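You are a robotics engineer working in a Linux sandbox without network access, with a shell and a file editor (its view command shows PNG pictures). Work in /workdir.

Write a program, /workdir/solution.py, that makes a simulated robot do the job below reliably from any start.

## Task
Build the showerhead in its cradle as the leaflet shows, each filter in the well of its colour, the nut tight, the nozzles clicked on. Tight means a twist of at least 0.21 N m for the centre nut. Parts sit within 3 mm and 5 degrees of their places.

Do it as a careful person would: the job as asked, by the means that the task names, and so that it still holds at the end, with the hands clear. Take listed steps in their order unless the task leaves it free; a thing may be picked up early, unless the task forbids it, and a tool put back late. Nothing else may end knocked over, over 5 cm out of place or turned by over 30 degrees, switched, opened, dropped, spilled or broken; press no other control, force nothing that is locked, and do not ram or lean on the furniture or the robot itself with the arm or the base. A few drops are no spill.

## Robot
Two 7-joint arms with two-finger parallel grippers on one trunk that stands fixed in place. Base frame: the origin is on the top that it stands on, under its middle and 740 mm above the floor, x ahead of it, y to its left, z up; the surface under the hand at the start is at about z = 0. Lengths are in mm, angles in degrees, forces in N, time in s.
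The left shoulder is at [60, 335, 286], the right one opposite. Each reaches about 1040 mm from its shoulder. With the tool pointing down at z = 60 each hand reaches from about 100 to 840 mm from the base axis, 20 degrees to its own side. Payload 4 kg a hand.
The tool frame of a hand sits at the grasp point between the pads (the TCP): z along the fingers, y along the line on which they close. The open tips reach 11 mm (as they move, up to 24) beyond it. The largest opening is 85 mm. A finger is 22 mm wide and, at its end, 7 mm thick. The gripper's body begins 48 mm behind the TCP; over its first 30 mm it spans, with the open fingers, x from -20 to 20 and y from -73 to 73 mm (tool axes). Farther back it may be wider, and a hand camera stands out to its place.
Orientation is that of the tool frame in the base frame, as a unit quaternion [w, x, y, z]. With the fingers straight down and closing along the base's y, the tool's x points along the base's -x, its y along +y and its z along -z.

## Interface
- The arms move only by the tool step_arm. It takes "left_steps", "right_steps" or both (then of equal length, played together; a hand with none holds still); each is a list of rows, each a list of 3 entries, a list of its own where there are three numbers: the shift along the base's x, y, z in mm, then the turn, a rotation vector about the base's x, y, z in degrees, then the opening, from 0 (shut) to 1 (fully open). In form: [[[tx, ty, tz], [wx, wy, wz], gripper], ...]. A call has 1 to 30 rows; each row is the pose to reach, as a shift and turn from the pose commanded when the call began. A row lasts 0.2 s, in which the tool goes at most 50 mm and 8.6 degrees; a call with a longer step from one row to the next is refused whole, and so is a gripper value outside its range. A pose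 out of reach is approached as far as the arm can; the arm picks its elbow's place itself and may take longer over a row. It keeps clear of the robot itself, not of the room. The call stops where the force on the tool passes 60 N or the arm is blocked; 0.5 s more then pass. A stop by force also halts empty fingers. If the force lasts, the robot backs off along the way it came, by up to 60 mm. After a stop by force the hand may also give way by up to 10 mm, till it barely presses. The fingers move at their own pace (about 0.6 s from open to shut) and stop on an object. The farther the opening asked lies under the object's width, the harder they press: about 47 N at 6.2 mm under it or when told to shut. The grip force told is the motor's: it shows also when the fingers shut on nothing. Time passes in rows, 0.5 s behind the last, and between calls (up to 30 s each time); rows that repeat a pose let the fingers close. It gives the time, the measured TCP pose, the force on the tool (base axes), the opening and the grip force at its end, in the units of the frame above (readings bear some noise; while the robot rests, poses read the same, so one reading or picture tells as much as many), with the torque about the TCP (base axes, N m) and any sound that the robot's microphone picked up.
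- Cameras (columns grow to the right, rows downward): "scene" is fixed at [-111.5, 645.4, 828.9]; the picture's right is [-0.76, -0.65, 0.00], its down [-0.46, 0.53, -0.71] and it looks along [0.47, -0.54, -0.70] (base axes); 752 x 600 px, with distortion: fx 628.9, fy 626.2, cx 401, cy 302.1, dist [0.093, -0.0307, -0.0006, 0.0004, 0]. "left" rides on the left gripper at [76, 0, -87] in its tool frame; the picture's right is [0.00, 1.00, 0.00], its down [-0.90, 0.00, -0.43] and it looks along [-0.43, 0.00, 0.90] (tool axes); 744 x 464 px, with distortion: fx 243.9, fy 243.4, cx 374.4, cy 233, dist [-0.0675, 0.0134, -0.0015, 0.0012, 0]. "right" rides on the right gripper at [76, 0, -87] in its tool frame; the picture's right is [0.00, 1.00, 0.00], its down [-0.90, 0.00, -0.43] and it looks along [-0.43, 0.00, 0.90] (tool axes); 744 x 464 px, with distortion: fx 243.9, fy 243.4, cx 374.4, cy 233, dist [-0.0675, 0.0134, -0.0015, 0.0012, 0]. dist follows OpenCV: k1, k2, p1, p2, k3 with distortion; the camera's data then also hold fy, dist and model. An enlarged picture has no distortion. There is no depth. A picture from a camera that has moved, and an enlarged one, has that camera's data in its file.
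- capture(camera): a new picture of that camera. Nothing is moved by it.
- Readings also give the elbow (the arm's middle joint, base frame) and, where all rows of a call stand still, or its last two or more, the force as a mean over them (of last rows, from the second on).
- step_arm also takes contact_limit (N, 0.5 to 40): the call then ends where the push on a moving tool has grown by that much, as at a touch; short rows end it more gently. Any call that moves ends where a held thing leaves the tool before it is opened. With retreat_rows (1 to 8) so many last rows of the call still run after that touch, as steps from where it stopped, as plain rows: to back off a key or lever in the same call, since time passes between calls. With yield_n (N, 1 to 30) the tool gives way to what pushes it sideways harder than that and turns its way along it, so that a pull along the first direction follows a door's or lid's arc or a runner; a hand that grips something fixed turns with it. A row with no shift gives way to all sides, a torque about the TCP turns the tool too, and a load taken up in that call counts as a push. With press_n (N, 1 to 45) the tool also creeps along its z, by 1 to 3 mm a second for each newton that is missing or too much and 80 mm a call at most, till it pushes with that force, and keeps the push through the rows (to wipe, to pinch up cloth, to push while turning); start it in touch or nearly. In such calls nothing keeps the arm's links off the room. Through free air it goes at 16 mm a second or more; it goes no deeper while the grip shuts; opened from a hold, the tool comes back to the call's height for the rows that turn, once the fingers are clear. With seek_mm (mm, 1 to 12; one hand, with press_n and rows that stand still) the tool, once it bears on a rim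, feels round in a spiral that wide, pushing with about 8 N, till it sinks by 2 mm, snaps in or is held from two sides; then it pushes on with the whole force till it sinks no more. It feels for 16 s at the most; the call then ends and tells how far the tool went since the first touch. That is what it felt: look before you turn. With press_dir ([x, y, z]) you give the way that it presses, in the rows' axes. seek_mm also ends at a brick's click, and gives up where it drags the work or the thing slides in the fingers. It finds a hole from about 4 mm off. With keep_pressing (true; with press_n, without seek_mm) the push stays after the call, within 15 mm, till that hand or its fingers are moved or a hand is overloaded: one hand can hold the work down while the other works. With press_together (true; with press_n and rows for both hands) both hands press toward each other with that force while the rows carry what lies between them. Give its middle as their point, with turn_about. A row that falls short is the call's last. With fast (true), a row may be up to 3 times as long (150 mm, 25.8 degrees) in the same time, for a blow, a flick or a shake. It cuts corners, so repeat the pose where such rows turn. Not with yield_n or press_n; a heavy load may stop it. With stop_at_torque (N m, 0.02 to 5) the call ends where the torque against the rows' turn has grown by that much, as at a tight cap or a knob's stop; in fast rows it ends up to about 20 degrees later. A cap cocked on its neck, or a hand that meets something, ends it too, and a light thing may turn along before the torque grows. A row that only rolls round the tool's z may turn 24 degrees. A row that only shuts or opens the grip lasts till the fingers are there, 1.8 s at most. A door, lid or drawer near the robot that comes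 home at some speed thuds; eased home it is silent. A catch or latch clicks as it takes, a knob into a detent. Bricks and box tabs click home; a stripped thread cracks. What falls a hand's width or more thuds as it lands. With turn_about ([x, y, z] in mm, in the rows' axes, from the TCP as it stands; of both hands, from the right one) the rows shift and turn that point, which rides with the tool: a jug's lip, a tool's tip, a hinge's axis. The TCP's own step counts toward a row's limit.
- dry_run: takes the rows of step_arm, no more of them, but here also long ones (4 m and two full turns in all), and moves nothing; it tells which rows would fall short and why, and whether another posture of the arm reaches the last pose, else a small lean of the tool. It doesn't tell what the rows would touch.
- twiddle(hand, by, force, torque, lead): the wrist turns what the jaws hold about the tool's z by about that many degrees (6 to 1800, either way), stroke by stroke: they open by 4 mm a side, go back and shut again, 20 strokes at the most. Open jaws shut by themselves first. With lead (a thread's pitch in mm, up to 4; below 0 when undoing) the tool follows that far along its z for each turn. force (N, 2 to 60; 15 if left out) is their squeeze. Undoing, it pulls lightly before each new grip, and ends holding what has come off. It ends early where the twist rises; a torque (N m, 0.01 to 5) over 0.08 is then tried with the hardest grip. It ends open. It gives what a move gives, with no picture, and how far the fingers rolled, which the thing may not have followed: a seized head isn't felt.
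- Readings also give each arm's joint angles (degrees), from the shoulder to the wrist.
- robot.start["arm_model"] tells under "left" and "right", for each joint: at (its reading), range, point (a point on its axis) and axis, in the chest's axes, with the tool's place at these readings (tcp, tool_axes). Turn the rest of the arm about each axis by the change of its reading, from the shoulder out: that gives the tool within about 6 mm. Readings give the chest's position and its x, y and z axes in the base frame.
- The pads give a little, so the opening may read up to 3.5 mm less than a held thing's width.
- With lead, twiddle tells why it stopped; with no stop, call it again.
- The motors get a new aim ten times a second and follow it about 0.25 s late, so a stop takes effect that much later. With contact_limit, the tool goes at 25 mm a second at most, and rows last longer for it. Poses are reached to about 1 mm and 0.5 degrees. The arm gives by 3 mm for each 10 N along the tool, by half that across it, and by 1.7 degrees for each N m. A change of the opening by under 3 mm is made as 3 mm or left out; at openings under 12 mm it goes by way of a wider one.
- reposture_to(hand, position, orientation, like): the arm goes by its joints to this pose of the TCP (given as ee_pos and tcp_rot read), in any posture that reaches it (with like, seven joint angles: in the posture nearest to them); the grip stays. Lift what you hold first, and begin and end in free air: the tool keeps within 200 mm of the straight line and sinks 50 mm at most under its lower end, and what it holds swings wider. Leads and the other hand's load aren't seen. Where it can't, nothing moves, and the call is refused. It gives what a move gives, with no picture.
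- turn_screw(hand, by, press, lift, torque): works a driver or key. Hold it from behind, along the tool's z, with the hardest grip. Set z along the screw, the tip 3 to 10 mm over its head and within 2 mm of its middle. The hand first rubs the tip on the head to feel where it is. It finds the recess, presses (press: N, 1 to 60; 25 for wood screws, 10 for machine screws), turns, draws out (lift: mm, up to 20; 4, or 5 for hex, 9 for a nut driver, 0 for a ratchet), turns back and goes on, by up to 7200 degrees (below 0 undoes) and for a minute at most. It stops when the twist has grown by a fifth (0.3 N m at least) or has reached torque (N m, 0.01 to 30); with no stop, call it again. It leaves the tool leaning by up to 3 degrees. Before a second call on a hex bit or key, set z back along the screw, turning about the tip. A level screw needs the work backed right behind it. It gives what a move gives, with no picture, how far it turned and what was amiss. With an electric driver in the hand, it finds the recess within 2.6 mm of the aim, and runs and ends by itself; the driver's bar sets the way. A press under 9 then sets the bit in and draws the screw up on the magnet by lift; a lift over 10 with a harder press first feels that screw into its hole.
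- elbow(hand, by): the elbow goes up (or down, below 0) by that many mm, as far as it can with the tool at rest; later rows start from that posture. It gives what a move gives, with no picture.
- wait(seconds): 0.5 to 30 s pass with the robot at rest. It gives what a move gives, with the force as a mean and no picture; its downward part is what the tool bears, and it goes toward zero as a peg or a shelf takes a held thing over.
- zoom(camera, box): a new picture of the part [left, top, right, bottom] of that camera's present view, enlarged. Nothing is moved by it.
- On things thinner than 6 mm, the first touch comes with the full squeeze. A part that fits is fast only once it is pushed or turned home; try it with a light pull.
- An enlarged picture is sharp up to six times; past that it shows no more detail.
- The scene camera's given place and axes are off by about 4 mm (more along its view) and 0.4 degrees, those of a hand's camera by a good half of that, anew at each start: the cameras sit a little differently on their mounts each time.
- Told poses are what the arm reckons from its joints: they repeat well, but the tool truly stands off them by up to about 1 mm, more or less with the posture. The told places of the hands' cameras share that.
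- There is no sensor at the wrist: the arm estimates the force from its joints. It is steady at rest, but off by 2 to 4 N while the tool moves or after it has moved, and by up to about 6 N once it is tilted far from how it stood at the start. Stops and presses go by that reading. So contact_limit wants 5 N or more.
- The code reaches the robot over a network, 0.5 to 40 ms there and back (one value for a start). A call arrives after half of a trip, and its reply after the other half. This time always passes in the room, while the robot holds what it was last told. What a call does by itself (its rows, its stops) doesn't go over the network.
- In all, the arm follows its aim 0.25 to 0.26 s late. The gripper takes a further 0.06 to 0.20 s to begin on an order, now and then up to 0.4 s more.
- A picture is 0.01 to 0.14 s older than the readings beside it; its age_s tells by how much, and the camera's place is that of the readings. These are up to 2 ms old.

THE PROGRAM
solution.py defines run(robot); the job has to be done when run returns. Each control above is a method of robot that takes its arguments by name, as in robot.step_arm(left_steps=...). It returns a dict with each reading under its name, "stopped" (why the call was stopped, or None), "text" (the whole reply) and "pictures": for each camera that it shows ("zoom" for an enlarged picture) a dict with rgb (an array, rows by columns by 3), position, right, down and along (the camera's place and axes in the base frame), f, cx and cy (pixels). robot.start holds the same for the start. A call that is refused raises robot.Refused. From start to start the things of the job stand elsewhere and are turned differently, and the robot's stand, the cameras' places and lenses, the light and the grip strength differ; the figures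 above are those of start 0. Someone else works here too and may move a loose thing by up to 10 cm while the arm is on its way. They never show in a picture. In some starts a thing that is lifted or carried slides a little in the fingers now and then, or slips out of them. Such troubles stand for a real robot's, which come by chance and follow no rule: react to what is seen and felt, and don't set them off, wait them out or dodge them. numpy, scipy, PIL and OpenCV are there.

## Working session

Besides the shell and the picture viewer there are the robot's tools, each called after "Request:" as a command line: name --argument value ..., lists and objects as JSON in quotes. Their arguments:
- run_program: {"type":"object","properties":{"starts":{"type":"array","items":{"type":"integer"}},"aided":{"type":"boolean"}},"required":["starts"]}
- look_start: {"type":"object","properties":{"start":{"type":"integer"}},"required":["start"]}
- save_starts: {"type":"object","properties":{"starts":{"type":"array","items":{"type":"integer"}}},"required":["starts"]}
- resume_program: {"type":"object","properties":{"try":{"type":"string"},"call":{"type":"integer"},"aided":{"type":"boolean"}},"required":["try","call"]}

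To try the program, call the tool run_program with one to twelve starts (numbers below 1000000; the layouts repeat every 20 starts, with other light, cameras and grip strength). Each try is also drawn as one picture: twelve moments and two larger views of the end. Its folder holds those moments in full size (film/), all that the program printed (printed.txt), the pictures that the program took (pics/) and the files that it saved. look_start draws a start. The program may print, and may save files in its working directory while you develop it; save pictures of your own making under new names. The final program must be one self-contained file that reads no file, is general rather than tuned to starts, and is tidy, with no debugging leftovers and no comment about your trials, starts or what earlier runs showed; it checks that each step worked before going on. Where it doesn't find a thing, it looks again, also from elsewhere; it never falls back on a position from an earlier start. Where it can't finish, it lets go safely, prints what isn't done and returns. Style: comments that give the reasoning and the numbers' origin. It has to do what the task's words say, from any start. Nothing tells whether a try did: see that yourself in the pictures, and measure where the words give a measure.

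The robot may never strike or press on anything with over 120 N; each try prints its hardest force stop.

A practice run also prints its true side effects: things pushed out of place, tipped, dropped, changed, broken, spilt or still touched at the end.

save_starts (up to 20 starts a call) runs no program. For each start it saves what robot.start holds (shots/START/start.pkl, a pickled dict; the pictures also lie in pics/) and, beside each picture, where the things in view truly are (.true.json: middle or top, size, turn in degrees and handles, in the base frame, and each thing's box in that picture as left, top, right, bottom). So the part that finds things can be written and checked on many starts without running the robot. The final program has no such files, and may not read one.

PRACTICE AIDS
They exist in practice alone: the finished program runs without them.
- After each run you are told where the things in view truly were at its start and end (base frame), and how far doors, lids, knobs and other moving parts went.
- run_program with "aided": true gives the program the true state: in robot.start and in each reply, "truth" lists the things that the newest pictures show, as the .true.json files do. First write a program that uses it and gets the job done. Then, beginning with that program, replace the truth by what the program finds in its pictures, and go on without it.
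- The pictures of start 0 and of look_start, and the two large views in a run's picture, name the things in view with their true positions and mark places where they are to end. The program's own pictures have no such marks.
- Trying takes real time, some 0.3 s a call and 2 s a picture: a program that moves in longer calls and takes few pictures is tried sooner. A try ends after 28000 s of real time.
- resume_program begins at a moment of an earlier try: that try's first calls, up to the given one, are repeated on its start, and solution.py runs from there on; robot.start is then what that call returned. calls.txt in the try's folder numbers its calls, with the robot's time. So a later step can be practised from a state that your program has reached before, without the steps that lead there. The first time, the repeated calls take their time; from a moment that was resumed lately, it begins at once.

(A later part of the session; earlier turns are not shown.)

Request:
run_program --starts '[220,221,222,223,224,225,226,227,228,229,230,231]'

```text
start 220: the program ran to its end; ended at 1081 s after 605 calls; force stops 0; side effects: none; picture: runs/021_start220/film.png
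truly, at the start (base frame, mm): post seal middle [246.0, 312.0, 12.0], turned -158.0 degrees; cotton filter middle [390.0, -132.0, 12.0], turned -128.0 degrees; carbon filter middle [338.0, 111.0, 12.0], turned -18.0 degrees; citrus filter middle [520.0, 209.0, 12.0], turned -79.0 degrees; mineral filter middle [181.0, -24.0, 12.0], turned 118.0 degrees; diffuser disc middle [381.0, 330.0, 8.0], turned -148.0 degrees; spray plate middle [531.0, -248.0, 18.0], turned -110.0 degrees; nozzle middle [198.0, -293.0, 8.0], turned 38.0 degrees; nozzle middle [255.0, -156.0, 8.0], turned 69.0 degrees; nozzle middle [369.0, -237.0, 8.0], turned -164.0 degrees; nozzle middle [256.0, -109.0, 8.0], turned 107.0 degrees; nozzle middle [349.0, -191.0, 8.0], turned 140.0 degrees; centre nut middle [419.0, 153.0, 8.0], turned 113.0 degrees; shower leaflet middle [666.0, 306.0, 133.0], turned -95.0 degrees; showerhead body middle [394.0, 0.0, 48.0], turned -90.0 degrees
truly, at the end (base frame, mm): spray plate middle [320.0, 1.0, 56.0], turned -97.0 degrees; nozzle middle [287.0, -14.0, 70.0], turned -125.0 degrees; nozzle middle [350.0, -21.0, 71.0], turned 85.0 degrees; nozzle middle [324.0, 37.0, 70.0], turned 117.0 degrees; nozzle middle [316.0, -35.0, 70.0], turned -80.0 degrees; nozzle middle [353.0, 15.0, 70.0], turned 88.0 degrees; nozzle middle [291.0, 22.0, 70.0], turned -121.0 degrees; centre nut middle [320.0, 1.0, 81.0], turned 114.0 degrees; showerhead body middle [395.0, 0.0, 48.0], turned -91.0 degrees; shower leaflet middle [666.0, 306.0, 133.0], turned -95.0 degrees
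post seal: stopped in row 3 (left hand): the held thing left the tool; the commanded pose is now the measured one; trying again
nozzle: the nozzle is not to be seen on its seat; trying again
Stopped, because the nozzle is nowhere to be seen. Not fitted: nozzle.

start 221: the program ran to its end; ended at 753 s after 487 calls; force stops 0; side effects: none; picture: runs/021_start221/film.png
truly, at the start (base frame, mm): post seal middle [312.0, 310.0, 12.0], turned -6.0 degrees; cotton filter middle [145.0, 159.0, 12.0], turned -29.0 degrees; carbon filter middle [301.0, 238.0, 12.0], turned 152.0 degrees; citrus filter middle [192.0, 247.0, 12.0], turned -36.0 degrees; mineral filter middle [312.0, 155.0, 12.0], turned 78.0 degrees; diffuser disc middle [283.0, 454.0, 8.0], turned 101.0 degrees; spray plate middle [390.0, -246.0, 18.0], turned 88.0 degrees; nozzle middle [134.0, 24.0, 8.0], turned 34.0 degrees; nozzle middle [349.0, -133.0, 8.0], turned 131.0 degrees; nozzle middle [204.0, -156.0, 8.0], turned 148.0 degrees; nozzle middle [199.0, -84.0, 8.0], turned -153.0 degrees; nozzle middle [262.0, -150.0, 8.0], turned -176.0 degrees; nozzle middle [351.0, -339.0, 8.0], turned -83.0 degrees; centre nut middle [198.0, 41.0, 8.0], turned 81.0 degrees; showerhead body middle [394.0, 0.0, 48.0], turned -90.0 degrees; shower leaflet middle [537.0, 356.0, 133.0], turned -93.0 degrees
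truly, at the end (base frame, mm): post seal middle [321.0, -1.0, 30.0], turned -59.0 degrees; cotton filter middle [343.0, -23.0, 30.0], turned 17.0 degrees; carbon filter middle [343.0, 22.0, 30.0], turned 122.0 degrees; citrus filter middle [298.0, 22.0, 30.0], turned 24.0 degrees; mineral filter middle [299.0, -23.0, 30.0], turned 49.0 degrees; diffuser disc middle [321.0, -1.0, 50.0], turned 34.0 degrees; spray plate middle [321.0, -1.0, 55.0], turned 91.0 degrees; nozzle middle [289.0, 16.0, 70.0], turned 39.0 degrees; nozzle middle [351.0, 17.0, 71.0], turned -137.0 degrees; nozzle middle [321.0, -37.0, 70.0], turned 63.0 degrees; nozzle middle [320.0, 35.0, 70.0], turned 115.0 degrees; nozzle middle [290.0, -20.0, 70.0], turned -83.0 degrees; nozzle middle [352.0, -19.0, 70.0], turned -103.0 degrees; centre nut middle [321.0, -1.0, 81.0], turned 77.0 degrees; shower leaflet middle [537.0, 356.0, 133.0], turned -93.0 degrees
The showerhead is built.

start 222: the program ran to its end; ended at 763 s after 582 calls; force stops 0; side effects: none; picture: runs/021_start222/film.png
truly, at the start (base frame, mm): post seal middle [254.0, -186.0, 12.0], turned 142.0 degrees; cotton filter middle [340.0, 370.0, 12.0], turned -20.0 degrees; carbon filter middle [233.0, 349.0, 12.0], turned -30.0 degrees; citrus filter middle [243.0, 186.0, 12.0], turned 62.0 degrees; mineral filter middle [194.0, 133.0, 12.0], turned -44.0 degrees; diffuser disc middle [380.0, 494.0, 8.0], turned -46.0 degrees; spray plate middle [345.0, -315.0, 18.0], turned 180.0 degrees; nozzle middle [370.0, -119.0, 8.0], turned -67.0 degrees; nozzle middle [272.0, -93.0, 8.0], turned 101.0 degrees; nozzle middle [172.0, -173.0, 8.0], turned -27.0 degrees; nozzle middle [205.0, 24.0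, 8.0], turned 93.0 degrees; nozzle middle [538.0, -169.0, 8.0], turned 138.0 degrees; nozzle middle [221.0, -77.0, 8.0], turned 78.0 degrees; centre nut middle [481.0, -59.0, 8.0], turned -40.0 degrees; showerhead body middle [394.0, 50.0, 48.0], turned -90.0 degrees; hose clips box middle [760.0, -480.0, 35.0], turned -86.0 degrees
truly, at the end (base frame, mm): post seal middle [321.0, 49.0, 30.0], turned 169.0 degrees; cotton filter middle [344.0, 27.0, 30.0], turned -64.0 degrees; carbon filter middle [344.0, 72.0, 30.0], turned 142.0 degrees; citrus filter middle [299.0, 72.0, 30.0], turned 122.0 degrees; mineral filter middle [299.0, 26.0, 30.0], turned -77.0 degrees; diffuser disc middle [321.0, 49.0, 50.0], turned -107.0 degrees; spray plate middle [321.0, 49.0, 55.0], turned -148.0 degrees; nozzle middle [291.0, 30.0, 70.0], turned 8.0 degrees; nozzle middle [320.0, 85.0, 70.0], turned 16.0 degrees; nozzle middle [322.0, 13.0, 70.0], turned -112.0 degrees; nozzle middle [352.0, 68.0, 70.0], turned 153.0 degrees; nozzle middle [353.0, 32.0, 70.0], turned -179.0 degrees; nozzle middle [289.0, 66.0, 70.0], turned 155.0 degrees; centre nut middle [321.0, 49.0, 81.0], turned -68.0 degrees; shower leaflet middle [634.0, 398.0, 133.0], turned -88.0 degrees
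carbon filter: the carbon filter is no longer where it was; trying again
The showerhead is built.

start 223: the program ran to its end; ended at 799 s after 552 calls; force stops 0; side effects: spray jet4 is still touched; picture: runs/021_start223/film.png
truly, at the start (base frame, mm): post seal middle [191.0, 133.0, 12.0], turned -47.0 degrees; cotton filter middle [164.0, 332.0, 12.0], turned 106.0 degrees; carbon filter middle [162.0, 80.0, 12.0], turned 169.0 degrees; citrus filter middle [357.0, 263.0, 12.0], turned -87.0 degrees; mineral filter middle [502.0, 169.0, 12.0], turned 145.0 degrees; diffuser disc middle [414.0, 389.0, 8.0], turned 53.0 degrees; spray plate middle [353.0, -258.0, 18.0], turned -40.0 degrees; nozzle middle [281.0, 109.0, 8.0], turned -154.0 degrees; nozzle middle [193.0, -51.0, 8.0], turned -134.0 degrees; nozzle middle [385.0, -112.0, 8.0], turned 20.0 degrees; nozzle middle [405.0, 177.0, 8.0], turned 175.0 degrees; nozzle middle [335.0, 112.0, 8.0], turned 124.0 degrees; centre nut middle [126.0, 217.0, 8.0], turned -131.0 degrees; shower leaflet middle [685.0, 290.0, 133.0], turned -85.0 degrees; showerhead body middle [394.0, 0.0, 48.0], turned -90.0 degrees
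truly, at the end (base frame, mm): post seal middle [320.0, -10.0, 37.0], turned -63.0 degrees; cotton filter middle [344.0, -30.0, 40.0], turned 110.0 degrees; carbon filter middle [342.0, 14.0, 32.0], turned 113.0 degrees; citrus filter middle [296.0, 11.0, 34.0], turned -8.0 degrees; diffuser disc middle [321.0, -6.0, 57.0], turned 3.0 degrees; spray plate middle [320.0, -6.0, 62.0], turned -26.0 degrees; nozzle middle [318.0, 32.0, 71.0], turned -143.0 degrees; nozzle middle [323.0, -39.0, 83.0], turned 169.0 degrees; nozzle middle [288.0, 12.0, 75.0], turned -55.0 degrees; nozzle middle [291.0, -23.0, 81.0], turned -22.0 degrees; nozzle middle [351.0, -18.0, 88.0], turned 170.0 degrees; nozzle middle [351.0, 16.0, 72.0], turned 102.0 degrees; centre nut middle [322.0, 0.0, 87.0], turned -156.0 degrees; showerhead body middle [395.0, -1.0, 52.0], turned -86.0 degrees; shower leaflet middle [685.0, 290.0, 133.0], turned -85.0 degrees
nozzle: the nozzle has missed its seat; trying again
nozzle: the showerhead cannot be made out; trying again
nozzle: the showerhead cannot be made out; trying again
nozzle: the showerhead cannot be made out; trying again
nozzle: the showerhead cannot be made out; trying again
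nozzle: the showerhead cannot be made out; trying again
DEV ABORT

start 224: the program ran to its end; ended at 933 s after 572 calls; force stops 0; side effects: spray jet5 is still touched; spray jet4 is still touched; picture: runs/021_start224/film.png
truly, at the start (base frame, mm): post seal middle [247.0, -63.0, 12.0], turned -13.0 degrees; cotton filter middle [229.0, 243.0, 12.0], turned 110.0 degrees; carbon filter middle [305.0, 284.0, 12.0], turned 53.0 degrees; citrus filter middle [162.0, 149.0, 12.0], turned 20.0 degrees; mineral filter middle [139.0, 274.0, 12.0], turned 93.0 degrees; diffuser disc middle [221.0, 462.0, 8.0], turned -157.0 degrees; spray plate middle [441.0, -141.0, 18.0], turned -81.0 degrees; nozzle middle [81.0, 62.0, 8.0], turned 113.0 degrees; nozzle middle [103.0, -31.0, 8.0], turned -33.0 degrees; nozzle middle [136.0, -127.0, 8.0], turned -135.0 degrees; nozzle middle [386.0, -4.0, 8.0], turned -62.0 degrees; nozzle middle [231.0, -190.0, 8.0], turned 112.0 degrees; centre nut middle [364.0, 250.0, 8.0], turned 168.0 degrees; showerhead body middle [344.0, 100.0, 48.0], turned -90.0 degrees; hose clips box middle [710.0, -430.0, 35.0], turned -86.0 degrees
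truly, at the end (base frame, mm): post seal middle [287.0, 84.0, 39.0], turned 0.0 degrees; cotton filter middle [310.0, 62.0, 46.0], turned 170.0 degrees; carbon filter middle [310.0, 107.0, 36.0], turned 113.0 degrees; citrus filter middle [265.0, 106.0, 32.0], turned 113.0 degrees; mineral filter middle [264.0, 62.0, 42.0], turned -135.0 degrees; diffuser disc middle [286.0, 88.0, 59.0], turned 151.0 degrees; spray plate middle [286.0, 89.0, 64.0], turned -90.0 degrees; nozzle middle [284.0, 127.0, 71.0], turned -169.0 degrees; nozzle middle [253.0, 109.0, 72.0], turned 12.0 degrees; nozzle middle [253.0, 74.0, 80.0], turned -29.0 degrees; nozzle middle [315.0, 110.0, 77.0], turned 28.0 degrees; nozzle middle [284.0, 57.0, 86.0], turned 22.0 degrees; nozzle middle [304.0, 82.0, 90.0], turned 8.0 degrees; centre nut middle [283.0, 95.0, 89.0], turned 129.0 degrees; showerhead body middle [360.0, 88.0, 63.0], turned -90.0 degrees; shower leaflet middle [637.0, 353.0, 133.0], turned -82.0 degrees
post seal: stopped in row 2 (left hand): the held thing left the tool; the commanded pose is now the measured one; trying again
mineral filter: the mineral filter is no longer where it was; trying again
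mineral filter: stopped in row 8 (left hand): the held thing left the tool; the commanded pose is now the measured one; trying again
nozzle: the nozzle has missed its seat; trying again
nozzle: the showerhead cannot be made out; trying again
nozzle: the showerhead cannot be made out; trying again
DEV ABORT

start 225: the program ran to its end; ended at 705 s after 475 calls; force stops 0; side effects: spray jet5 is still touched; picture: runs/021_start225/film.png
truly, at the start (base frame, mm): post seal middle [237.0, 296.0, 12.0], turned -100.0 degrees; cotton filter middle [285.0, 224.0, 12.0], turned -118.0 degrees; carbon filter middle [88.0, 191.0, 12.0], turned -34.0 degrees; citrus filter middle [117.0, 113.0, 12.0], turned -164.0 degrees; mineral filter middle [141.0, 336.0, 12.0], turned 141.0 degrees; diffuser disc middle [387.0, 362.0, 8.0], turned -65.0 degrees; spray plate middle [304.0, -80.0, 18.0], turned 118.0 degrees; nozzle middle [334.0, -245.0, 8.0], turned -23.0 degrees; nozzle middle [199.0, -59.0, 8.0], turned 53.0 degrees; nozzle middle [439.0, 15.0, 8.0], turned -7.0 degrees; nozzle middle [117.0, 4.0, 8.0], turned 112.0 degrees; nozzle middle [188.0, 2.0, 8.0], turned 16.0 degrees; nozzle middle [355.0, 223.0, 8.0], turned -25.0 degrees; centre nut middle [407.0, 266.0, 8.0], turned 169.0 degrees; shower leaflet middle [613.0, 401.0, 133.0], turned -100.0 degrees; showerhead body middle [344.0, 100.0, 48.0], turned -90.0 degrees
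truly, at the end (base frame, mm): post seal middle [271.0, 101.0, 30.0], turned -56.0 degrees; cotton filter middle [294.0, 78.0, 30.0], turned -130.0 degrees; carbon filter middle [294.0, 123.0, 30.0], turned -33.0 degrees; citrus filter middle [249.0, 123.0, 30.0], turned -95.0 degrees; mineral filter middle [249.0, 78.0, 30.0], turned 74.0 degrees; diffuser disc middle [271.0, 101.0, 50.0], turned -117.0 degrees; spray plate middle [271.0, 101.0, 55.0], turned 152.0 degrees; nozzle middle [334.0, -245.0, 8.0], turned -23.0 degrees; nozzle middle [199.0, -59.0, 8.0], turned 53.0 degrees; nozzle middle [439.0, 15.0, 8.0], turned -7.0 degrees; nozzle middle [117.0, 4.0, 8.0], turned 112.0 degrees; nozzle middle [307.0, 108.0, 70.0], turned 131.0 degrees; nozzle middle [283.0, 136.0, 88.0], turned -152.0 degrees; centre nut middle [271.0, 100.0, 81.0], turned -10.0 degrees; showerhead body middle [345.0, 100.0, 48.0], turned -90.0 degrees; shower leaflet middle [613.0, 401.0, 133.0], turned -100.0 degrees
nozzle: the showerhead cannot be made out; trying again
nozzle: the showerhead cannot be made out; trying again
nozzle: the showerhead cannot be made out; trying again
nozzle: the showerhead cannot be made out; trying again
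nozzle: the showerhead cannot be made out; trying again
nozzle: the showerhead cannot be made out; trying again
DEV ABORT

start 226: the program ran to its end; ended at 767 s after 537 calls; force stops 0; side effects: spray jet1 is still touched; picture: runs/021_start226/film.png
truly, at the start (base frame, mm): post seal middle [323.0, 253.0, 12.0], turned 149.0 degrees; cotton filter middle [218.0, 163.0, 12.0], turned -136.0 degrees; carbon filter middle [115.0, 277.0, 12.0], turned -93.0 degrees; citrus filter middle [143.0, -1.0, 12.0], turned 80.0 degrees; mineral filter middle [62.0, 75.0, 12.0], turned -10.0 degrees; diffuser disc middle [325.0, 157.0, 8.0], turned -78.0 degrees; spray plate middle [236.0, -288.0, 18.0], turned 0.0 degrees; nozzle middle [258.0, 266.0, 8.0], turned 62.0 degrees; nozzle middle [159.0, -201.0, 8.0], turned -162.0 degrees; nozzle middle [432.0, -237.0, 8.0], turned 154.0 degrees; nozzle middle [222.0, -165.0, 8.0], turned 62.0 degrees; nozzle middle [445.0, 39.0, 8.0], turned -28.0 degrees; nozzle middle [376.0, -189.0, 8.0], turned -54.0 degrees; centre nut middle [334.0, 52.0, 8.0], turned -133.0 degrees; shower leaflet middle [523.0, 304.0, 133.0], turned -86.0 degrees; showerhead body middle [344.0, -50.0, 48.0], turned -90.0 degrees
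truly, at the end (base frame, mm): spray plate middle [270.0, -50.0, 55.0], turned 34.0 degrees; nozzle middle [258.0, 266.0, 8.0], turned 62.0 degrees; nozzle middle [242.0, -70.0, 88.0], turned 98.0 degrees; nozzle middle [432.0, -237.0, 8.0], turned 154.0 degrees; nozzle middle [300.0, -30.0, 70.0], turned -9.0 degrees; nozzle middle [268.0, -14.0, 70.0], turned 1.0 degrees; nozzle middle [238.0, -34.0, 70.0], turned -4.0 degrees; centre nut middle [271.0, -49.0, 81.0], turned -149.0 degrees; showerhead body middle [345.0, -50.0, 48.0], turned -91.0 degrees
post seal: stopped in row 3 (left hand): the held thing left the tool; the commanded pose is now the measured one; trying again
diffuser disc: the diffuser disc is no longer where it was; trying again
centre nut: the centre nut is no longer where it was; trying again
nozzle: the showerhead cannot be made out; trying again
nozzle: the showerhead cannot be made out; trying again
nozzle: the showerhead cannot be made out; trying again
DEV ABORT

start 227: the program ran to its end; ended at 556 s after 313 calls; force stops 0; side effects: none; picture: runs/021_start227/film.png
truly, at the start (base frame, mm): post seal middle [339.0, 369.0, 12.0], turned -75.0 degrees; cotton filter middle [398.0, 517.0, 12.0], turned -107.0 degrees; carbon filter middle [330.0, 266.0, 12.0], turned -124.0 degrees; citrus filter middle [423.0, 441.0, 12.0], turned 22.0 degrees; mineral filter middle [434.0, 346.0, 12.0], turned 124.0 degrees; diffuser disc middle [473.0, 239.0, 8.0], turned 149.0 degrees; spray plate middle [29.0, 174.0, 18.0], turned 160.0 degrees; nozzle middle [240.0, 308.0, 8.0], turned 34.0 degrees; nozzle middle [82.0, -63.0, 8.0], turned -128.0 degrees; nozzle middle [266.0, 279.0, 8.0], turned 125.0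 degrees; nozzle middle [197.0, -113.0, 8.0], turned 40.0 degrees; nozzle middle [130.0, -202.0, 8.0], turned 167.0 degrees; nozzle middle [171.0, 193.0, 8.0], turned -127.0 degrees; centre nut middle [218.0, -47.0, 8.0], turned 83.0 degrees; showerhead body middle [350.0, 75.0, 48.0], turned -135.0 degrees; shower leaflet middle [725.0, 184.0, 133.0], turned -140.0 degrees
truly, at the end (base frame, mm): post seal middle [298.0, 128.0, 30.0], turned -116.0 degrees; cotton filter middle [297.0, 96.0, 30.0], turned 133.0 degrees; carbon filter middle [329.0, 127.0, 30.0], turned -124.0 degrees; citrus filter middle [298.0, 160.0, 30.0], turned -96.0 degrees; mineral filter middle [265.0, 128.0, 30.0], turned -159.0 degrees; diffuser disc middle [297.0, 128.0, 50.0], turned 92.0 degrees; spray plate middle [297.0, 128.0, 55.0], turned 106.0 degrees; nozzle middle [240.0, 308.0, 8.0], turned 34.0 degrees; nozzle middle [82.0, -63.0, 8.0], turned -128.0 degrees; nozzle middle [266.0, 279.0, 8.0], turned 125.0 degrees; nozzle middle [197.0, -113.0, 8.0], turned 40.0 degrees; nozzle middle [130.0, -202.0, 8.0], turned 167.0 degrees; nozzle middle [171.0, 193.0, 8.0], turned -127.0 degrees; centre nut middle [297.0, 128.0, 81.0], turned 62.0 degrees; showerhead body middle [350.0, 75.0, 48.0], turned -136.0 degrees
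carbon filter: the carbon filter was not between the fingers; trying again
mineral filter: stopped in row 9 (left hand): the held thing left the tool; the commanded pose is now the measured one; trying again
nozzle: the nozzle is no longer where it was; trying again
nozzle: the nozzle is no longer where it was; trying again
nozzle: the nozzle is no longer where it was; trying again
nozzle: the nozzle is no longer where it was; trying again
DEV ABORT

start 228: the program ran to its end; ended at 759 s after 551 calls; force stops 0; side effects: none; picture: runs/021_start228/film.png
truly, at the start (base frame, mm): post seal middle [356.0, -17.0, 12.0], turned 24.0 degrees; cotton filter middle [436.0, 323.0, 12.0], turned -164.0 degrees; carbon filter middle [168.0, 369.0, 12.0], turned 16.0 degrees; citrus filter middle [462.0, -37.0, 12.0], turned -151.0 degrees; mineral filter middle [354.0, 274.0, 12.0], turned 151.0 degrees; diffuser disc middle [416.0, 456.0, 8.0], turned -90.0 degrees; spray plate middle [426.0, -185.0, 18.0], turned 169.0 degrees; nozzle middle [103.0, -81.0, 8.0], turned -175.0 degrees; nozzle middle [543.0, -47.0, 8.0], turned -39.0 degrees; nozzle middle [289.0, -36.0, 8.0], turned -40.0 degrees; nozzle middle [304.0, -91.0, 8.0], turned 0.0 degrees; nozzle middle [300.0, 226.0, 8.0], turned 117.0 degrees; centre nut middle [248.0, 345.0, 8.0], turned -161.0 degrees; showerhead body middle [394.0, 100.0, 48.0], turned -90.0 degrees; shower leaflet middle [618.0, 416.0, 133.0], turned -78.0 degrees; hose clips box middle [760.0, -430.0, 35.0], turned -86.0 degrees
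truly, at the end (base frame, mm): post seal middle [321.0, 99.0, 30.0], turned 26.0 degrees; cotton filter middle [344.0, 77.0, 30.0], turned -162.0 degrees; carbon filter middle [343.0, 122.0, 30.0], turned 26.0 degrees; citrus filter middle [298.0, 121.0, 30.0], turned 166.0 degrees; mineral filter middle [298.0, 77.0, 30.0], turned 28.0 degrees; diffuser disc middle [321.0, 99.0, 50.0], turned -131.0 degrees; spray plate middle [321.0, 99.0, 55.0], turned -151.0 degrees; nozzle middle [289.0, 81.0, 70.0], turned -130.0 degrees; nozzle middle [352.0, 81.0, 70.0], turned 163.0 degrees; nozzle middle [320.0, 63.0, 70.0], turned -158.0 degrees; nozzle middle [321.0, 135.0, 70.0], turned -84.0 degrees; nozzle middle [290.0, 117.0, 70.0], turned 75.0 degrees; nozzle middle [352.0, 117.0, 70.0], turned -171.0 degrees; centre nut middle [321.0, 99.0, 81.0], turned 111.0 degrees; shower leaflet middle [618.0, 416.0, 133.0], turned -78.0 degrees; showerhead body middle [395.0, 99.0, 48.0], turned -90.0 degrees
nozzle: the left arm fell short; trying again
The showerhead is built.

start 229: the program ran to its end; ended at 983 s after 559 calls; force stops 0; side effects: none; picture: runs/021_start229/film.png
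truly, at the start (base frame, mm): post seal middle [253.0, 448.0, 12.0], turned -102.0 degrees; cotton filter middle [240.0, 165.0, 12.0], turned -16.0 degrees; carbon filter middle [330.0, 215.0, 12.0], turned 80.0 degrees; citrus filter middle [119.0, 125.0, 12.0], turned -34.0 degrees; mineral filter middle [310.0, 143.0, 12.0], turned -85.0 degrees; diffuser disc middle [194.0, 266.0, 8.0], turned -98.0 degrees; spray plate middle [420.0, -243.0, 18.0], turned 68.0 degrees; nozzle middle [291.0, -264.0, 8.0], turned 51.0 degrees; nozzle middle [227.0, -218.0, 8.0], turned 29.0 degrees; nozzle middle [489.0, -85.0, 8.0], turned -113.0 degrees; nozzle middle [244.0, -345.0, 8.0], turned 160.0 degrees; nozzle middle [63.0, -165.0, 8.0], turned -178.0 degrees; nozzle middle [183.0, -169.0, 8.0], turned -23.0 degrees; centre nut middle [338.0, -71.0, 8.0], turned -7.0 degrees; shower leaflet middle [591.0, 368.0, 133.0], turned -88.0 degrees; showerhead body middle [344.0, 50.0, 48.0], turned -90.0 degrees
truly, at the end (base frame, mm): spray plate middle [271.0, 50.0, 55.0], turned 90.0 degrees; nozzle middle [269.0, 181.0, 8.0], turned 109.0 degrees; nozzle middle [240.0, 68.0, 70.0], turned 105.0 degrees; nozzle middle [271.0, 86.0, 70.0], turned 157.0 degrees; nozzle middle [244.0, -345.0, 8.0], turned 160.0 degrees; nozzle middle [63.0, -165.0, 8.0], turned -178.0 degrees; nozzle middle [302.0, 68.0, 70.0], turned 98.0 degrees; centre nut middle [271.0, 49.0, 81.0], turned 13.0 degrees; showerhead body middle [345.0, 50.0, 48.0], turned -90.0 degrees; shower leaflet middle [591.0, 368.0, 133.0], turned -88.0 degrees
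nozzle: the nozzle is not to be seen on its seat; trying again
nozzle: no hand can get to the nozzle; trying again
nozzle: no hand can get to the nozzle; trying again
nozzle: no hand can get to the nozzle; trying again
nozzle: no hand can get to the nozzle; trying again
nozzle: no hand can get to the nozzle; trying again
Stopped, because the nozzle would not go onto its seat. Not fitted: nozzle, nozzle, nozzle, nozzle.
DEV ABORT

start 230: the program ran to its end; ended at 835 s after 594 calls; force stops 0; side effects: none; picture: runs/021_start230/film.png
truly, at the start (base frame, mm): post seal middle [430.0, -62.0, 12.0], turned 32.0 degrees; cotton filter middle [275.0, 292.0, 12.0], turned -64.0 degrees; carbon filter middle [147.0, 305.0, 12.0], turned -134.0 degrees; citrus filter middle [166.0, 51.0, 12.0], turned -150.0 degrees; mineral filter middle [357.0, 248.0, 12.0], turned 111.0 degrees; diffuser disc middle [303.0, 454.0, 8.0], turned -93.0 degrees; spray plate middle [373.0, -252.0, 18.0], turned -35.0 degrees; nozzle middle [219.0, 247.0, 8.0], turned -73.0 degrees; nozzle middle [474.0, -2.0, 8.0], turned -122.0 degrees; nozzle middle [284.0, -65.0, 8.0], turned -37.0 degrees; nozzle middle [190.0, -196.0, 8.0], turned 60.0 degrees; nozzle middle [290.0, 14.0, 8.0], turned 6.0 degrees; centre nut middle [224.0, 126.0, 8.0], turned 141.0 degrees; showerhead body middle [394.0, 100.0, 48.0], turned -90.0 degrees; shower leaflet middle [569.0, 440.0, 133.0], turned -93.0 degrees
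truly, at the end (base frame, mm): spray plate middle [321.0, 100.0, 55.0], turned -29.0 degrees; nozzle middle [289.0, 118.0, 70.0], turned 3.0 degrees; nozzle middle [352.0, 82.0, 70.0], turned 6.0 degrees; nozzle middle [320.0, 136.0, 70.0], turned -155.0 degrees; nozzle middle [290.0, 82.0, 70.0], turned -134.0 degrees; nozzle middle [321.0, 64.0, 70.0], turned 67.0 degrees; nozzle middle [352.0, 118.0, 70.0], turned 128.0 degrees; centre nut middle [321.0, 99.0, 81.0], turned 117.0 degrees; shower leaflet middle [569.0, 440.0, 133.0], turned -93.0 degrees; showerhead body middle [395.0, 99.0, 48.0], turned -90.0 degrees
cotton filter: the cotton filter was not between the fingers; trying again
The showerhead is built.

start 231: the program ran to its end; ended at 272 s after 216 calls; force stops 0; side effects: none; picture: runs/021_start231/film.png
truly, at the start (base frame, mm): post seal middle [238.0, 161.0, 12.0], turned 156.0 degrees; cotton filter middle [406.0, 225.0, 12.0], turned -58.0 degrees; carbon filter middle [383.0, 172.0, 12.0], turned 121.0 degrees; citrus filter middle [222.0, -178.0, 12.0], turned 163.0 degrees; mineral filter middle [163.0, 50.0, 12.0], turned 20.0 degrees; diffuser disc middle [298.0, 265.0, 8.0], turned 3.0 degrees; spray plate middle [375.0, -249.0, 18.0], turned 67.0 degrees; nozzle middle [244.0, -354.0, 8.0], turned 40.0 degrees; nozzle middle [119.0, -198.0, 8.0], turned -29.0 degrees; nozzle middle [218.0, 16.0, 8.0], turned 140.0 degrees; nozzle middle [187.0, -67.0, 8.0], turned -123.0 degrees; nozzle middle [241.0, -231.0, 8.0], turned 98.0 degrees; nozzle middle [189.0, -249.0, 8.0], turned 66.0 degrees; centre nut middle [397.0, 77.0, 8.0], turned -32.0 degrees; showerhead body middle [394.0, -50.0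, 48.0], turned -90.0 degrees; shower leaflet middle [690.0, 219.0, 133.0], turned -99.0 degrees
truly, at the end (base frame, mm): post seal middle [320.0, -50.0, 30.0], turned 146.0 degrees; cotton filter middle [343.0, -73.0, 30.0], turned -88.0 degrees; carbon filter middle [343.0, -28.0, 30.0], turned 1.0 degrees; citrus filter middle [298.0, -27.0, 30.0], turned -92.0 degrees; mineral filter middle [298.0, -72.0, 30.0], turned -56.0 degrees; diffuser disc middle [320.0, -50.0, 50.0], turned -25.0 degrees; spray plate middle [321.0, -50.0, 56.0], turned 95.0 degrees; nozzle middle [244.0, -354.0, 8.0], turned 40.0 degrees; nozzle middle [119.0, -198.0, 8.0], turned -29.0 degrees; nozzle middle [218.0, 16.0, 8.0], turned 140.0 degrees; nozzle middle [187.0, -67.0, 8.0], turned -123.0 degrees; nozzle middle [241.0, -231.0, 8.0], turned 98.0 degrees; nozzle middle [189.0, -249.0, 8.0], turned 66.0 degrees; centre nut middle [397.0, 77.0, 8.0], turned -32.0 degrees; showerhead body middle [395.0, -50.0, 48.0], turned -90.0 degrees
post seal: stopped in row 2 (left hand): the held thing left the tool; the commanded pose is now the measured one; trying again
diffuser disc: the right arm fell short; trying again
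centre nut: no hand can get to the centre nut; trying again
centre nut: no hand can get to the centre nut; trying again
centre nut: no hand can get to the centre nut; trying again
centre nut: no hand can get to the centre nut; trying again
centre nut: no hand can get to the centre nut; trying again
centre nut: no hand can get to the centre nut; trying again
centre nut: no hand can get to the centre nut; trying again
centre nut: no hand can get to the centre nut; trying again
centre nut: no hand can get to the centre nut; trying again
centre nut: no hand can get to the centre nut; trying again
centre nut: no hand can get to the centre nut; trying again
centre nut: no hand can get to the centre nut; trying again
Stopped, because the centre nut would not go onto its seat. Not fitted: centre nut, nozzle, nozzle, nozzle, nozzle, nozzle, nozzle.
DEV ABORT
```

```bash
cd /workdir; ls; ls runs | tail -30; wc -l dev/src/*; cat dev/lg.sh; cat dev/mk.sh
```

```text
dev
pics
runs
shots
solution.py
start0
012_start155
012_start178
012_start24
012_start45
012_start66
012_start87
013_start24
014_start24
015_start24
015_start87
016_start24
017_start24
018_start24
019_start21
019_start24
019_start42
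019_start87
020_start24
021_start220
021_start221
021_start222
021_start223
021_start224
021_start225
021_start226
021_start227
021_start228
021_start229
021_start230
021_start231
  112 dev/src/1_base.py
  141 dev/src/2_shapes.py
  231 dev/src/3_vision.py
   93 dev/src/4_finding.py
  232 dev/src/5_arm.py
  122 dev/src/6_room.py
  360 dev/src/7_handling.py
  276 dev/src/8_build.py
 1567 total
#!/bin/sh
# lg.sh run [from] [to]: the log without the survey's noise
awk -v a=${2:-0} -v b=${3:-99999} '$1>=a && $1<=b' /workdir/runs/$1*/log.txt | grep -v -E "identify .* q 0\.[0-4]|colour|FOUND| search| insert | take [a-z]" | sed 's/stopped in row \([0-9]*\) ([a-z]* hand): the force on the tool chang[a-z ]*/stop\1 /; s/ (0\..s)//; s/ fit s[0-9]*//; s/   */ /g' | cut -c1-${W:-150}
#!/bin/sh
cd /workdir; cat dev/src/[1-9]*.py "$@" > solution.py; python3 -c "import ast;ast.parse(open('solution.py').read())"
```

```bash
cd /workdir; cat dev/src/1_base.py dev/src/2_shapes.py
```

```text
"""Builds the showerhead in its cradle in the leaflet's order: post seal, four filters, diffuser
disc, spray plate, centre nut, six nozzles.

Every part is a turned shape of known size, so one enlarged picture from a hand camera gives its
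whole pose: the shape's edges are fitted to the picture's. The same fit finds a part on the table,
measures it between the fingers just before it goes in, and checks it on its seat afterwards.

Lengths are in mm, angles in degrees, forces in N; poses are in the base frame unless said otherwise.
"""
import contextlib
import itertools
from dataclasses import dataclass

import cv2
import numpy as np
from scipy.spatial import cKDTree
from scipy.spatial.transform import Rotation

UP = np.array([0.0, 0.0, 1.0])


class Setback(Exception):
    """A step did not work out; the part it was about is looked for and tried again."""


class Stuck(Exception):
    """The job cannot be finished."""


# ---------------------------------------------------------------------------------- geometry

def norm(vectors):
    return np.linalg.norm(vectors, axis=-1)


def unit(vectors):
    return vectors / np.maximum(norm(vectors), 1e-9)[..., None]


def turn(x=0.0, y=0.0, z=0.0):
    """The matrix of a rotation vector."""
    return cv2.Rodrigues(np.radians([float(x), float(y), float(z)]))[0]


def turn_vector(matrix):
    return Rotation.from_matrix(matrix).as_rotvec(degrees=True)


def shortest_turn(first, second):
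    """The turn that takes one unit vector to another."""
    axis = np.cross(first, second)
    if norm(axis) < 1e-6:
        axis = 1e-6 * unit(np.cross(first, [0.6, 0.8, 0.0]))
    return turn(*unit(axis) * np.degrees(np.arctan2(norm(axis), np.dot(first, second))))


def wrap(angle, period=360.0):
    return (angle + period / 2) % period - period / 2


def bearing(vector):
    return float(np.degrees(np.arctan2(vector[1], vector[0])))


def polar(radius, angle, z=0.0):
    return np.array([radius * np.cos(np.radians(angle)), radius * np.sin(np.radians(angle)), z])


def grid(*ranges):
    return np.stack(np.meshgrid(*ranges, indexing="ij"), -1).reshape(-1, len(ranges)).astype(float)


def span(reach, step):
    """Values a step apart from -reach to reach, with zero among them."""
    count = int(round(reach / step))
    return np.arange(-count, count + 1) * float(step)


class Pose:
    """A frame: its origin, and its axes as the columns of a matrix."""

    def __init__(self, at=(0, 0, 0), axes=None):
        self.at = np.array(at, float)
        self.axes = np.eye(3) if axes is None else np.array(axes, float)

    def __matmul__(self, other):
        return Pose(self.to_world(other.at), self.axes @ other.axes)

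    def inverse(self):
        return Pose(-self.at @ self.axes, self.axes.T)

    def to_world(self, points):
        return np.asarray(points, float) @ self.axes.T + self.at

    def to_local(self, points):
        return (np.asarray(points, float) - self.at) @ self.axes

    def shifted(self, shift):
        return Pose(self.at + shift, self.axes)

    def turned(self, matrix, about):
        return Pose(about + matrix @ (self.at - about), matrix @ self.axes)

    @property
    def yaw(self):
        return bearing(self.axes[:, 0])

    @property
    def tilt(self):
        return float(np.degrees(np.arccos(np.clip(self.axes[2, 2], -1, 1))))


# ------------------------------------------------------------------------------------ shapes

class Shape:
    """Turned solids with round dark marks on them. The origin is in the middle of the underside.

    solids: (profile, centre) pairs; a profile is a closed outline of (radius, height) corners.
    marks: (centre, radius) pairs. period: the turn about z after which the shape looks the same.
    """
    CELL = 0.1  # grain of the cross-sections that lines of sight are tested against

    def __init__(self, solids, marks=(), period=None):
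        self.solids = [(np.array(profile, float), np.array(centre, float)) for profile, centre in solids]
        self.marks = np.array([centre for centre, _ in marks]).reshape(-1, 3)
        self.period = period
        self.radius, self.height = self.solids[0][0].max(0)
        self.middle = UP * self.height / 2
        rings = [(centre + UP * z, r, False) for profile, centre in self.solids for r, z in profile if r > 0]
        rings += [(centre, radius, True) for centre, radius in marks]
        points, tangents, on_mark = [], [], []
        for centre, radius, is_mark in rings:
            angles = np.linspace(0, 2 * np.pi, int(np.clip(5 * radius, 8, 150)), endpoint=False)
            outward = np.stack([np.cos(angles), np.sin(angles), 0 * angles], 1)
            points.append(centre + radius * outward)
            tangents.append(np.cross(UP, outward))
            on_mark.append(np.full(len(angles), is_mark))
        self.points, self.tangents, self.on_mark = map(np.concatenate, (points, tangents, on_mark))
        self.sections = [self._section(profile) for profile, _ in self.solids]

    def _section(self, profile):
        """The filled profile, pared by 0.2 mm so that no edge is hidden by its own faces."""
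        corners = np.round(profile / self.CELL).astype(np.int32) + [0, 4]
        filled = np.zeros(corners.max(0)[::-1] + 5, np.uint8)
        cv2.fillPoly(filled, [corners], 1)
        return cv2.erode(filled, np.ones((5, 5), np.uint8)).astype(bool)

    def turned_over(self, pose):
        return pose @ Pose(UP * self.height, turn(x=180))

    def distances(self, points):
        """How far points in its own frame lie outside the shape; below zero inside."""
        flat = np.stack([norm(points[:, :2]), points[:, 2]], 1)
        away = np.maximum(flat[:, 0] - self.radius, abs(flat[:, 1] - self.height / 2) - self.height / 2)
        profile = np.float32(self.solids[0][0])
        outline = np.concatenate([profile, profile[::-1] * np.float32([-1, 1])]) if profile[0, 0] == 0 else profile
        away[away < 0] = [-cv2.pointPolygonTest(outline, tuple(point), True) for point in flat[away < 0]]
        return away

    def hides(self, points, eye):
        """Which of the points the shape hides from the eye (all in the shape's own frame)."""
        ways = unit(eye - points)
        bound = np.hypot(self.radius, self.height / 2)
        first = np.maximum(((self.middle - points) * ways).sum(1) - bound, 0)
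        steps = first[:, None] + np.r_[0.5, 1.0, np.arange(1.6, 2 * bound, 1.2)]
        probes = (points[:, None] + steps[..., None] * ways[:, None]).astype(np.float32)
        hidden = np.zeros(len(points), bool)
        for (_, centre), section in zip(self.solids, self.sections):
            r = np.hypot(probes[..., 0] - centre[0], probes[..., 1] - centre[1]) / self.CELL + 0.5
            z = (probes[..., 2] - centre[2]) / self.CELL + 4.5
            rows, columns = section.shape
            hidden |= section[z.clip(0, rows - 1).astype(int), r.clip(0, columns - 1).astype(int)].any(1)
        return hidden

    def edges(self, eye, with_marks):
        """Points and tangents of the edges seen from the eye, with the outlines of the outer wall."""
        keep = ~self.on_mark | with_marks
        points, tangents = [self.points[keep]], [self.tangents[keep]]
        profile, away = self.solids[0][0], norm(eye[:2])
        wall = profile[profile[:, 0] == self.radius, 1]
        if away > 1.5 * self.radius:
            heights = np.arange(wall.min() + 1, wall.max(), 1.5)[:, None] * UP
            for side in (-1, 1):
                angle = bearing(eye) + side * np.degrees(np.arccos(self.radius / away))
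                points.append(polar(self.radius, angle) + heights)
                tangents.append(np.tile(UP, (len(heights), 1)))
        points, tangents = np.concatenate(points), np.concatenate(tangents)
        seen = ~self.hides(points, eye)
        return points[seen], tangents[seen]


def circle_of_marks(count, radius, z, size):
    return [(polar(radius, 360 * i / count, z), size) for i in range(count)]


# The kit's dimensions, measured in close pictures of each part.
AXIS = (0, 0, 0)
FILTER = Shape([([(0, 0), (9, 0), (10.8, 0), (12, 1.2), (12, 22.8), (10.8, 24), (9, 24), (0, 24)], AXIS)],
               circle_of_marks(8, 5.5, 24, 1.0) + circle_of_marks(8, 5.5, 0, 1.0), period=45)
SEAL = Shape([([(6.5, 1), (7.5, 0), (10.4, 0), (11, 0.6), (11, 23.4), (10.4, 24), (7.5, 24), (6.5, 23)], AXIS)])
NOZZLE = Shape([([(0, 8), (4.7, 8), (4.7, 0.7), (5.5, 0), (9.5, 0), (10, 0.5), (10, 7.5), (10, 13), (8, 15),
                  (0, 15)], AXIS)], circle_of_marks(6, 5, 15, 0.9) + [(UP * 15, 0.9)], period=60)
NUT = Shape([([(0, 13), (4.2, 13), (4.2, 1), (5.2, 0), (13.5, 0), (14, 0.5), (14, 13.5), (11.5, 16), (0, 16)], AXIS)])
DIFFUSER = Shape([([(6.5, 0), (47, 0), (47, 3), (12, 3), (12, 15), (11, 16), (7.5, 16), (6.5, 15)], AXIS)])
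SPIGOT_CIRCLE, PLATE_FACE = 36.0, 24.0
SPIGOTS = [polar(SPIGOT_CIRCLE, 60 * i, PLATE_FACE) for i in range(6)]
PLATE = Shape([([(6.5, 20), (52, 20), (52, 0), (55, 0), (55, 22), (53, 24), (13, 24), (13, 34), (12, 35), (7.5, 35),
                 (6.5, 34)], AXIS)] + [([(0, 0), (4.5, -1), (4.5, 6), (3.5, 7), (0, 7)], at) for at in SPIGOTS],
              circle_of_marks(6, SPIGOT_CIRCLE, 31, 2.3) + circle_of_marks(36, 50, 24, 0.8)
              + circle_of_marks(12, 20, 24, 0.8), period=60)
# The body's frame has x along the handle; its heights count from the table that the cradle stands on.
WELL_CIRCLE, BOWL_FLOOR, BOWL_RIM, POST_TOP = 32.0, 18.0, 38.0, 83.0
WELLS = [polar(WELL_CIRCLE, 45 + 90 * i, BOWL_FLOOR) for i in range(4)]
BODY = Shape([([(0, 12), (50, 12), (55, 24), (55, 38), (51.2, 38), (50, 36.8), (50, 18), (6, 18), (6, 71), (5, 72),
                (4, 72), (4, 82), (3, 83), (0, 83)], AXIS)]
             + [([(12.6, -1), (15.5, -1), (15.5, 8.6), (13.7, 8.6), (12.6, 7.7)], at) for at in WELLS], period=90)


@dataclass(eq=False)
class Kind:
    """A kind of part, and how it is held."""
    name: str
    shape: Shape
    width: float  # where the fingers take it
    tips: float  # how far over its underside the finger tips end, so that they stay clear of its seat
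    colour: str = None  # where that tells it from others
    ledge: float = 0.0  # the height of the disc round a hub
    soft: bool = False  # a hard grip flattens it
    count: int = 1
    two_ended: bool = False  # it is the same either way up


POST_SEAL = Kind("post seal", SEAL, 22, 12, "blue", soft=True, two_ended=True)
FILTERS = [Kind(f"{name} filter", FILTER, 24, 13, colour, two_ended=True) for name, colour
           in (("cotton", "white"), ("carbon", "black"), ("citrus", "orange"), ("mineral", "green"))]
DIFFUSER_DISC = Kind("diffuser disc", DIFFUSER, 24, 5.5, ledge=3)
SPRAY_PLATE = Kind("spray plate", PLATE, 26, 26, ledge=PLATE_FACE)
CENTRE_NUT = Kind("centre nut", NUT, 28, 3)
NOZZLES = Kind("nozzle", NOZZLE, 20, 3, "teal", count=6)
KINDS = [POST_SEAL, *FILTERS, DIFFUSER_DISC, SPRAY_PLATE, CENTRE_NUT, NOZZLES]


@dataclass(eq=False)
class Part:
    kind: Kind
    pose: Pose
    seated: bool = False
    setbacks: int = 0

    @property
    def middle(self):
        return self.pose.to_world(self.kind.shape.middle)
```

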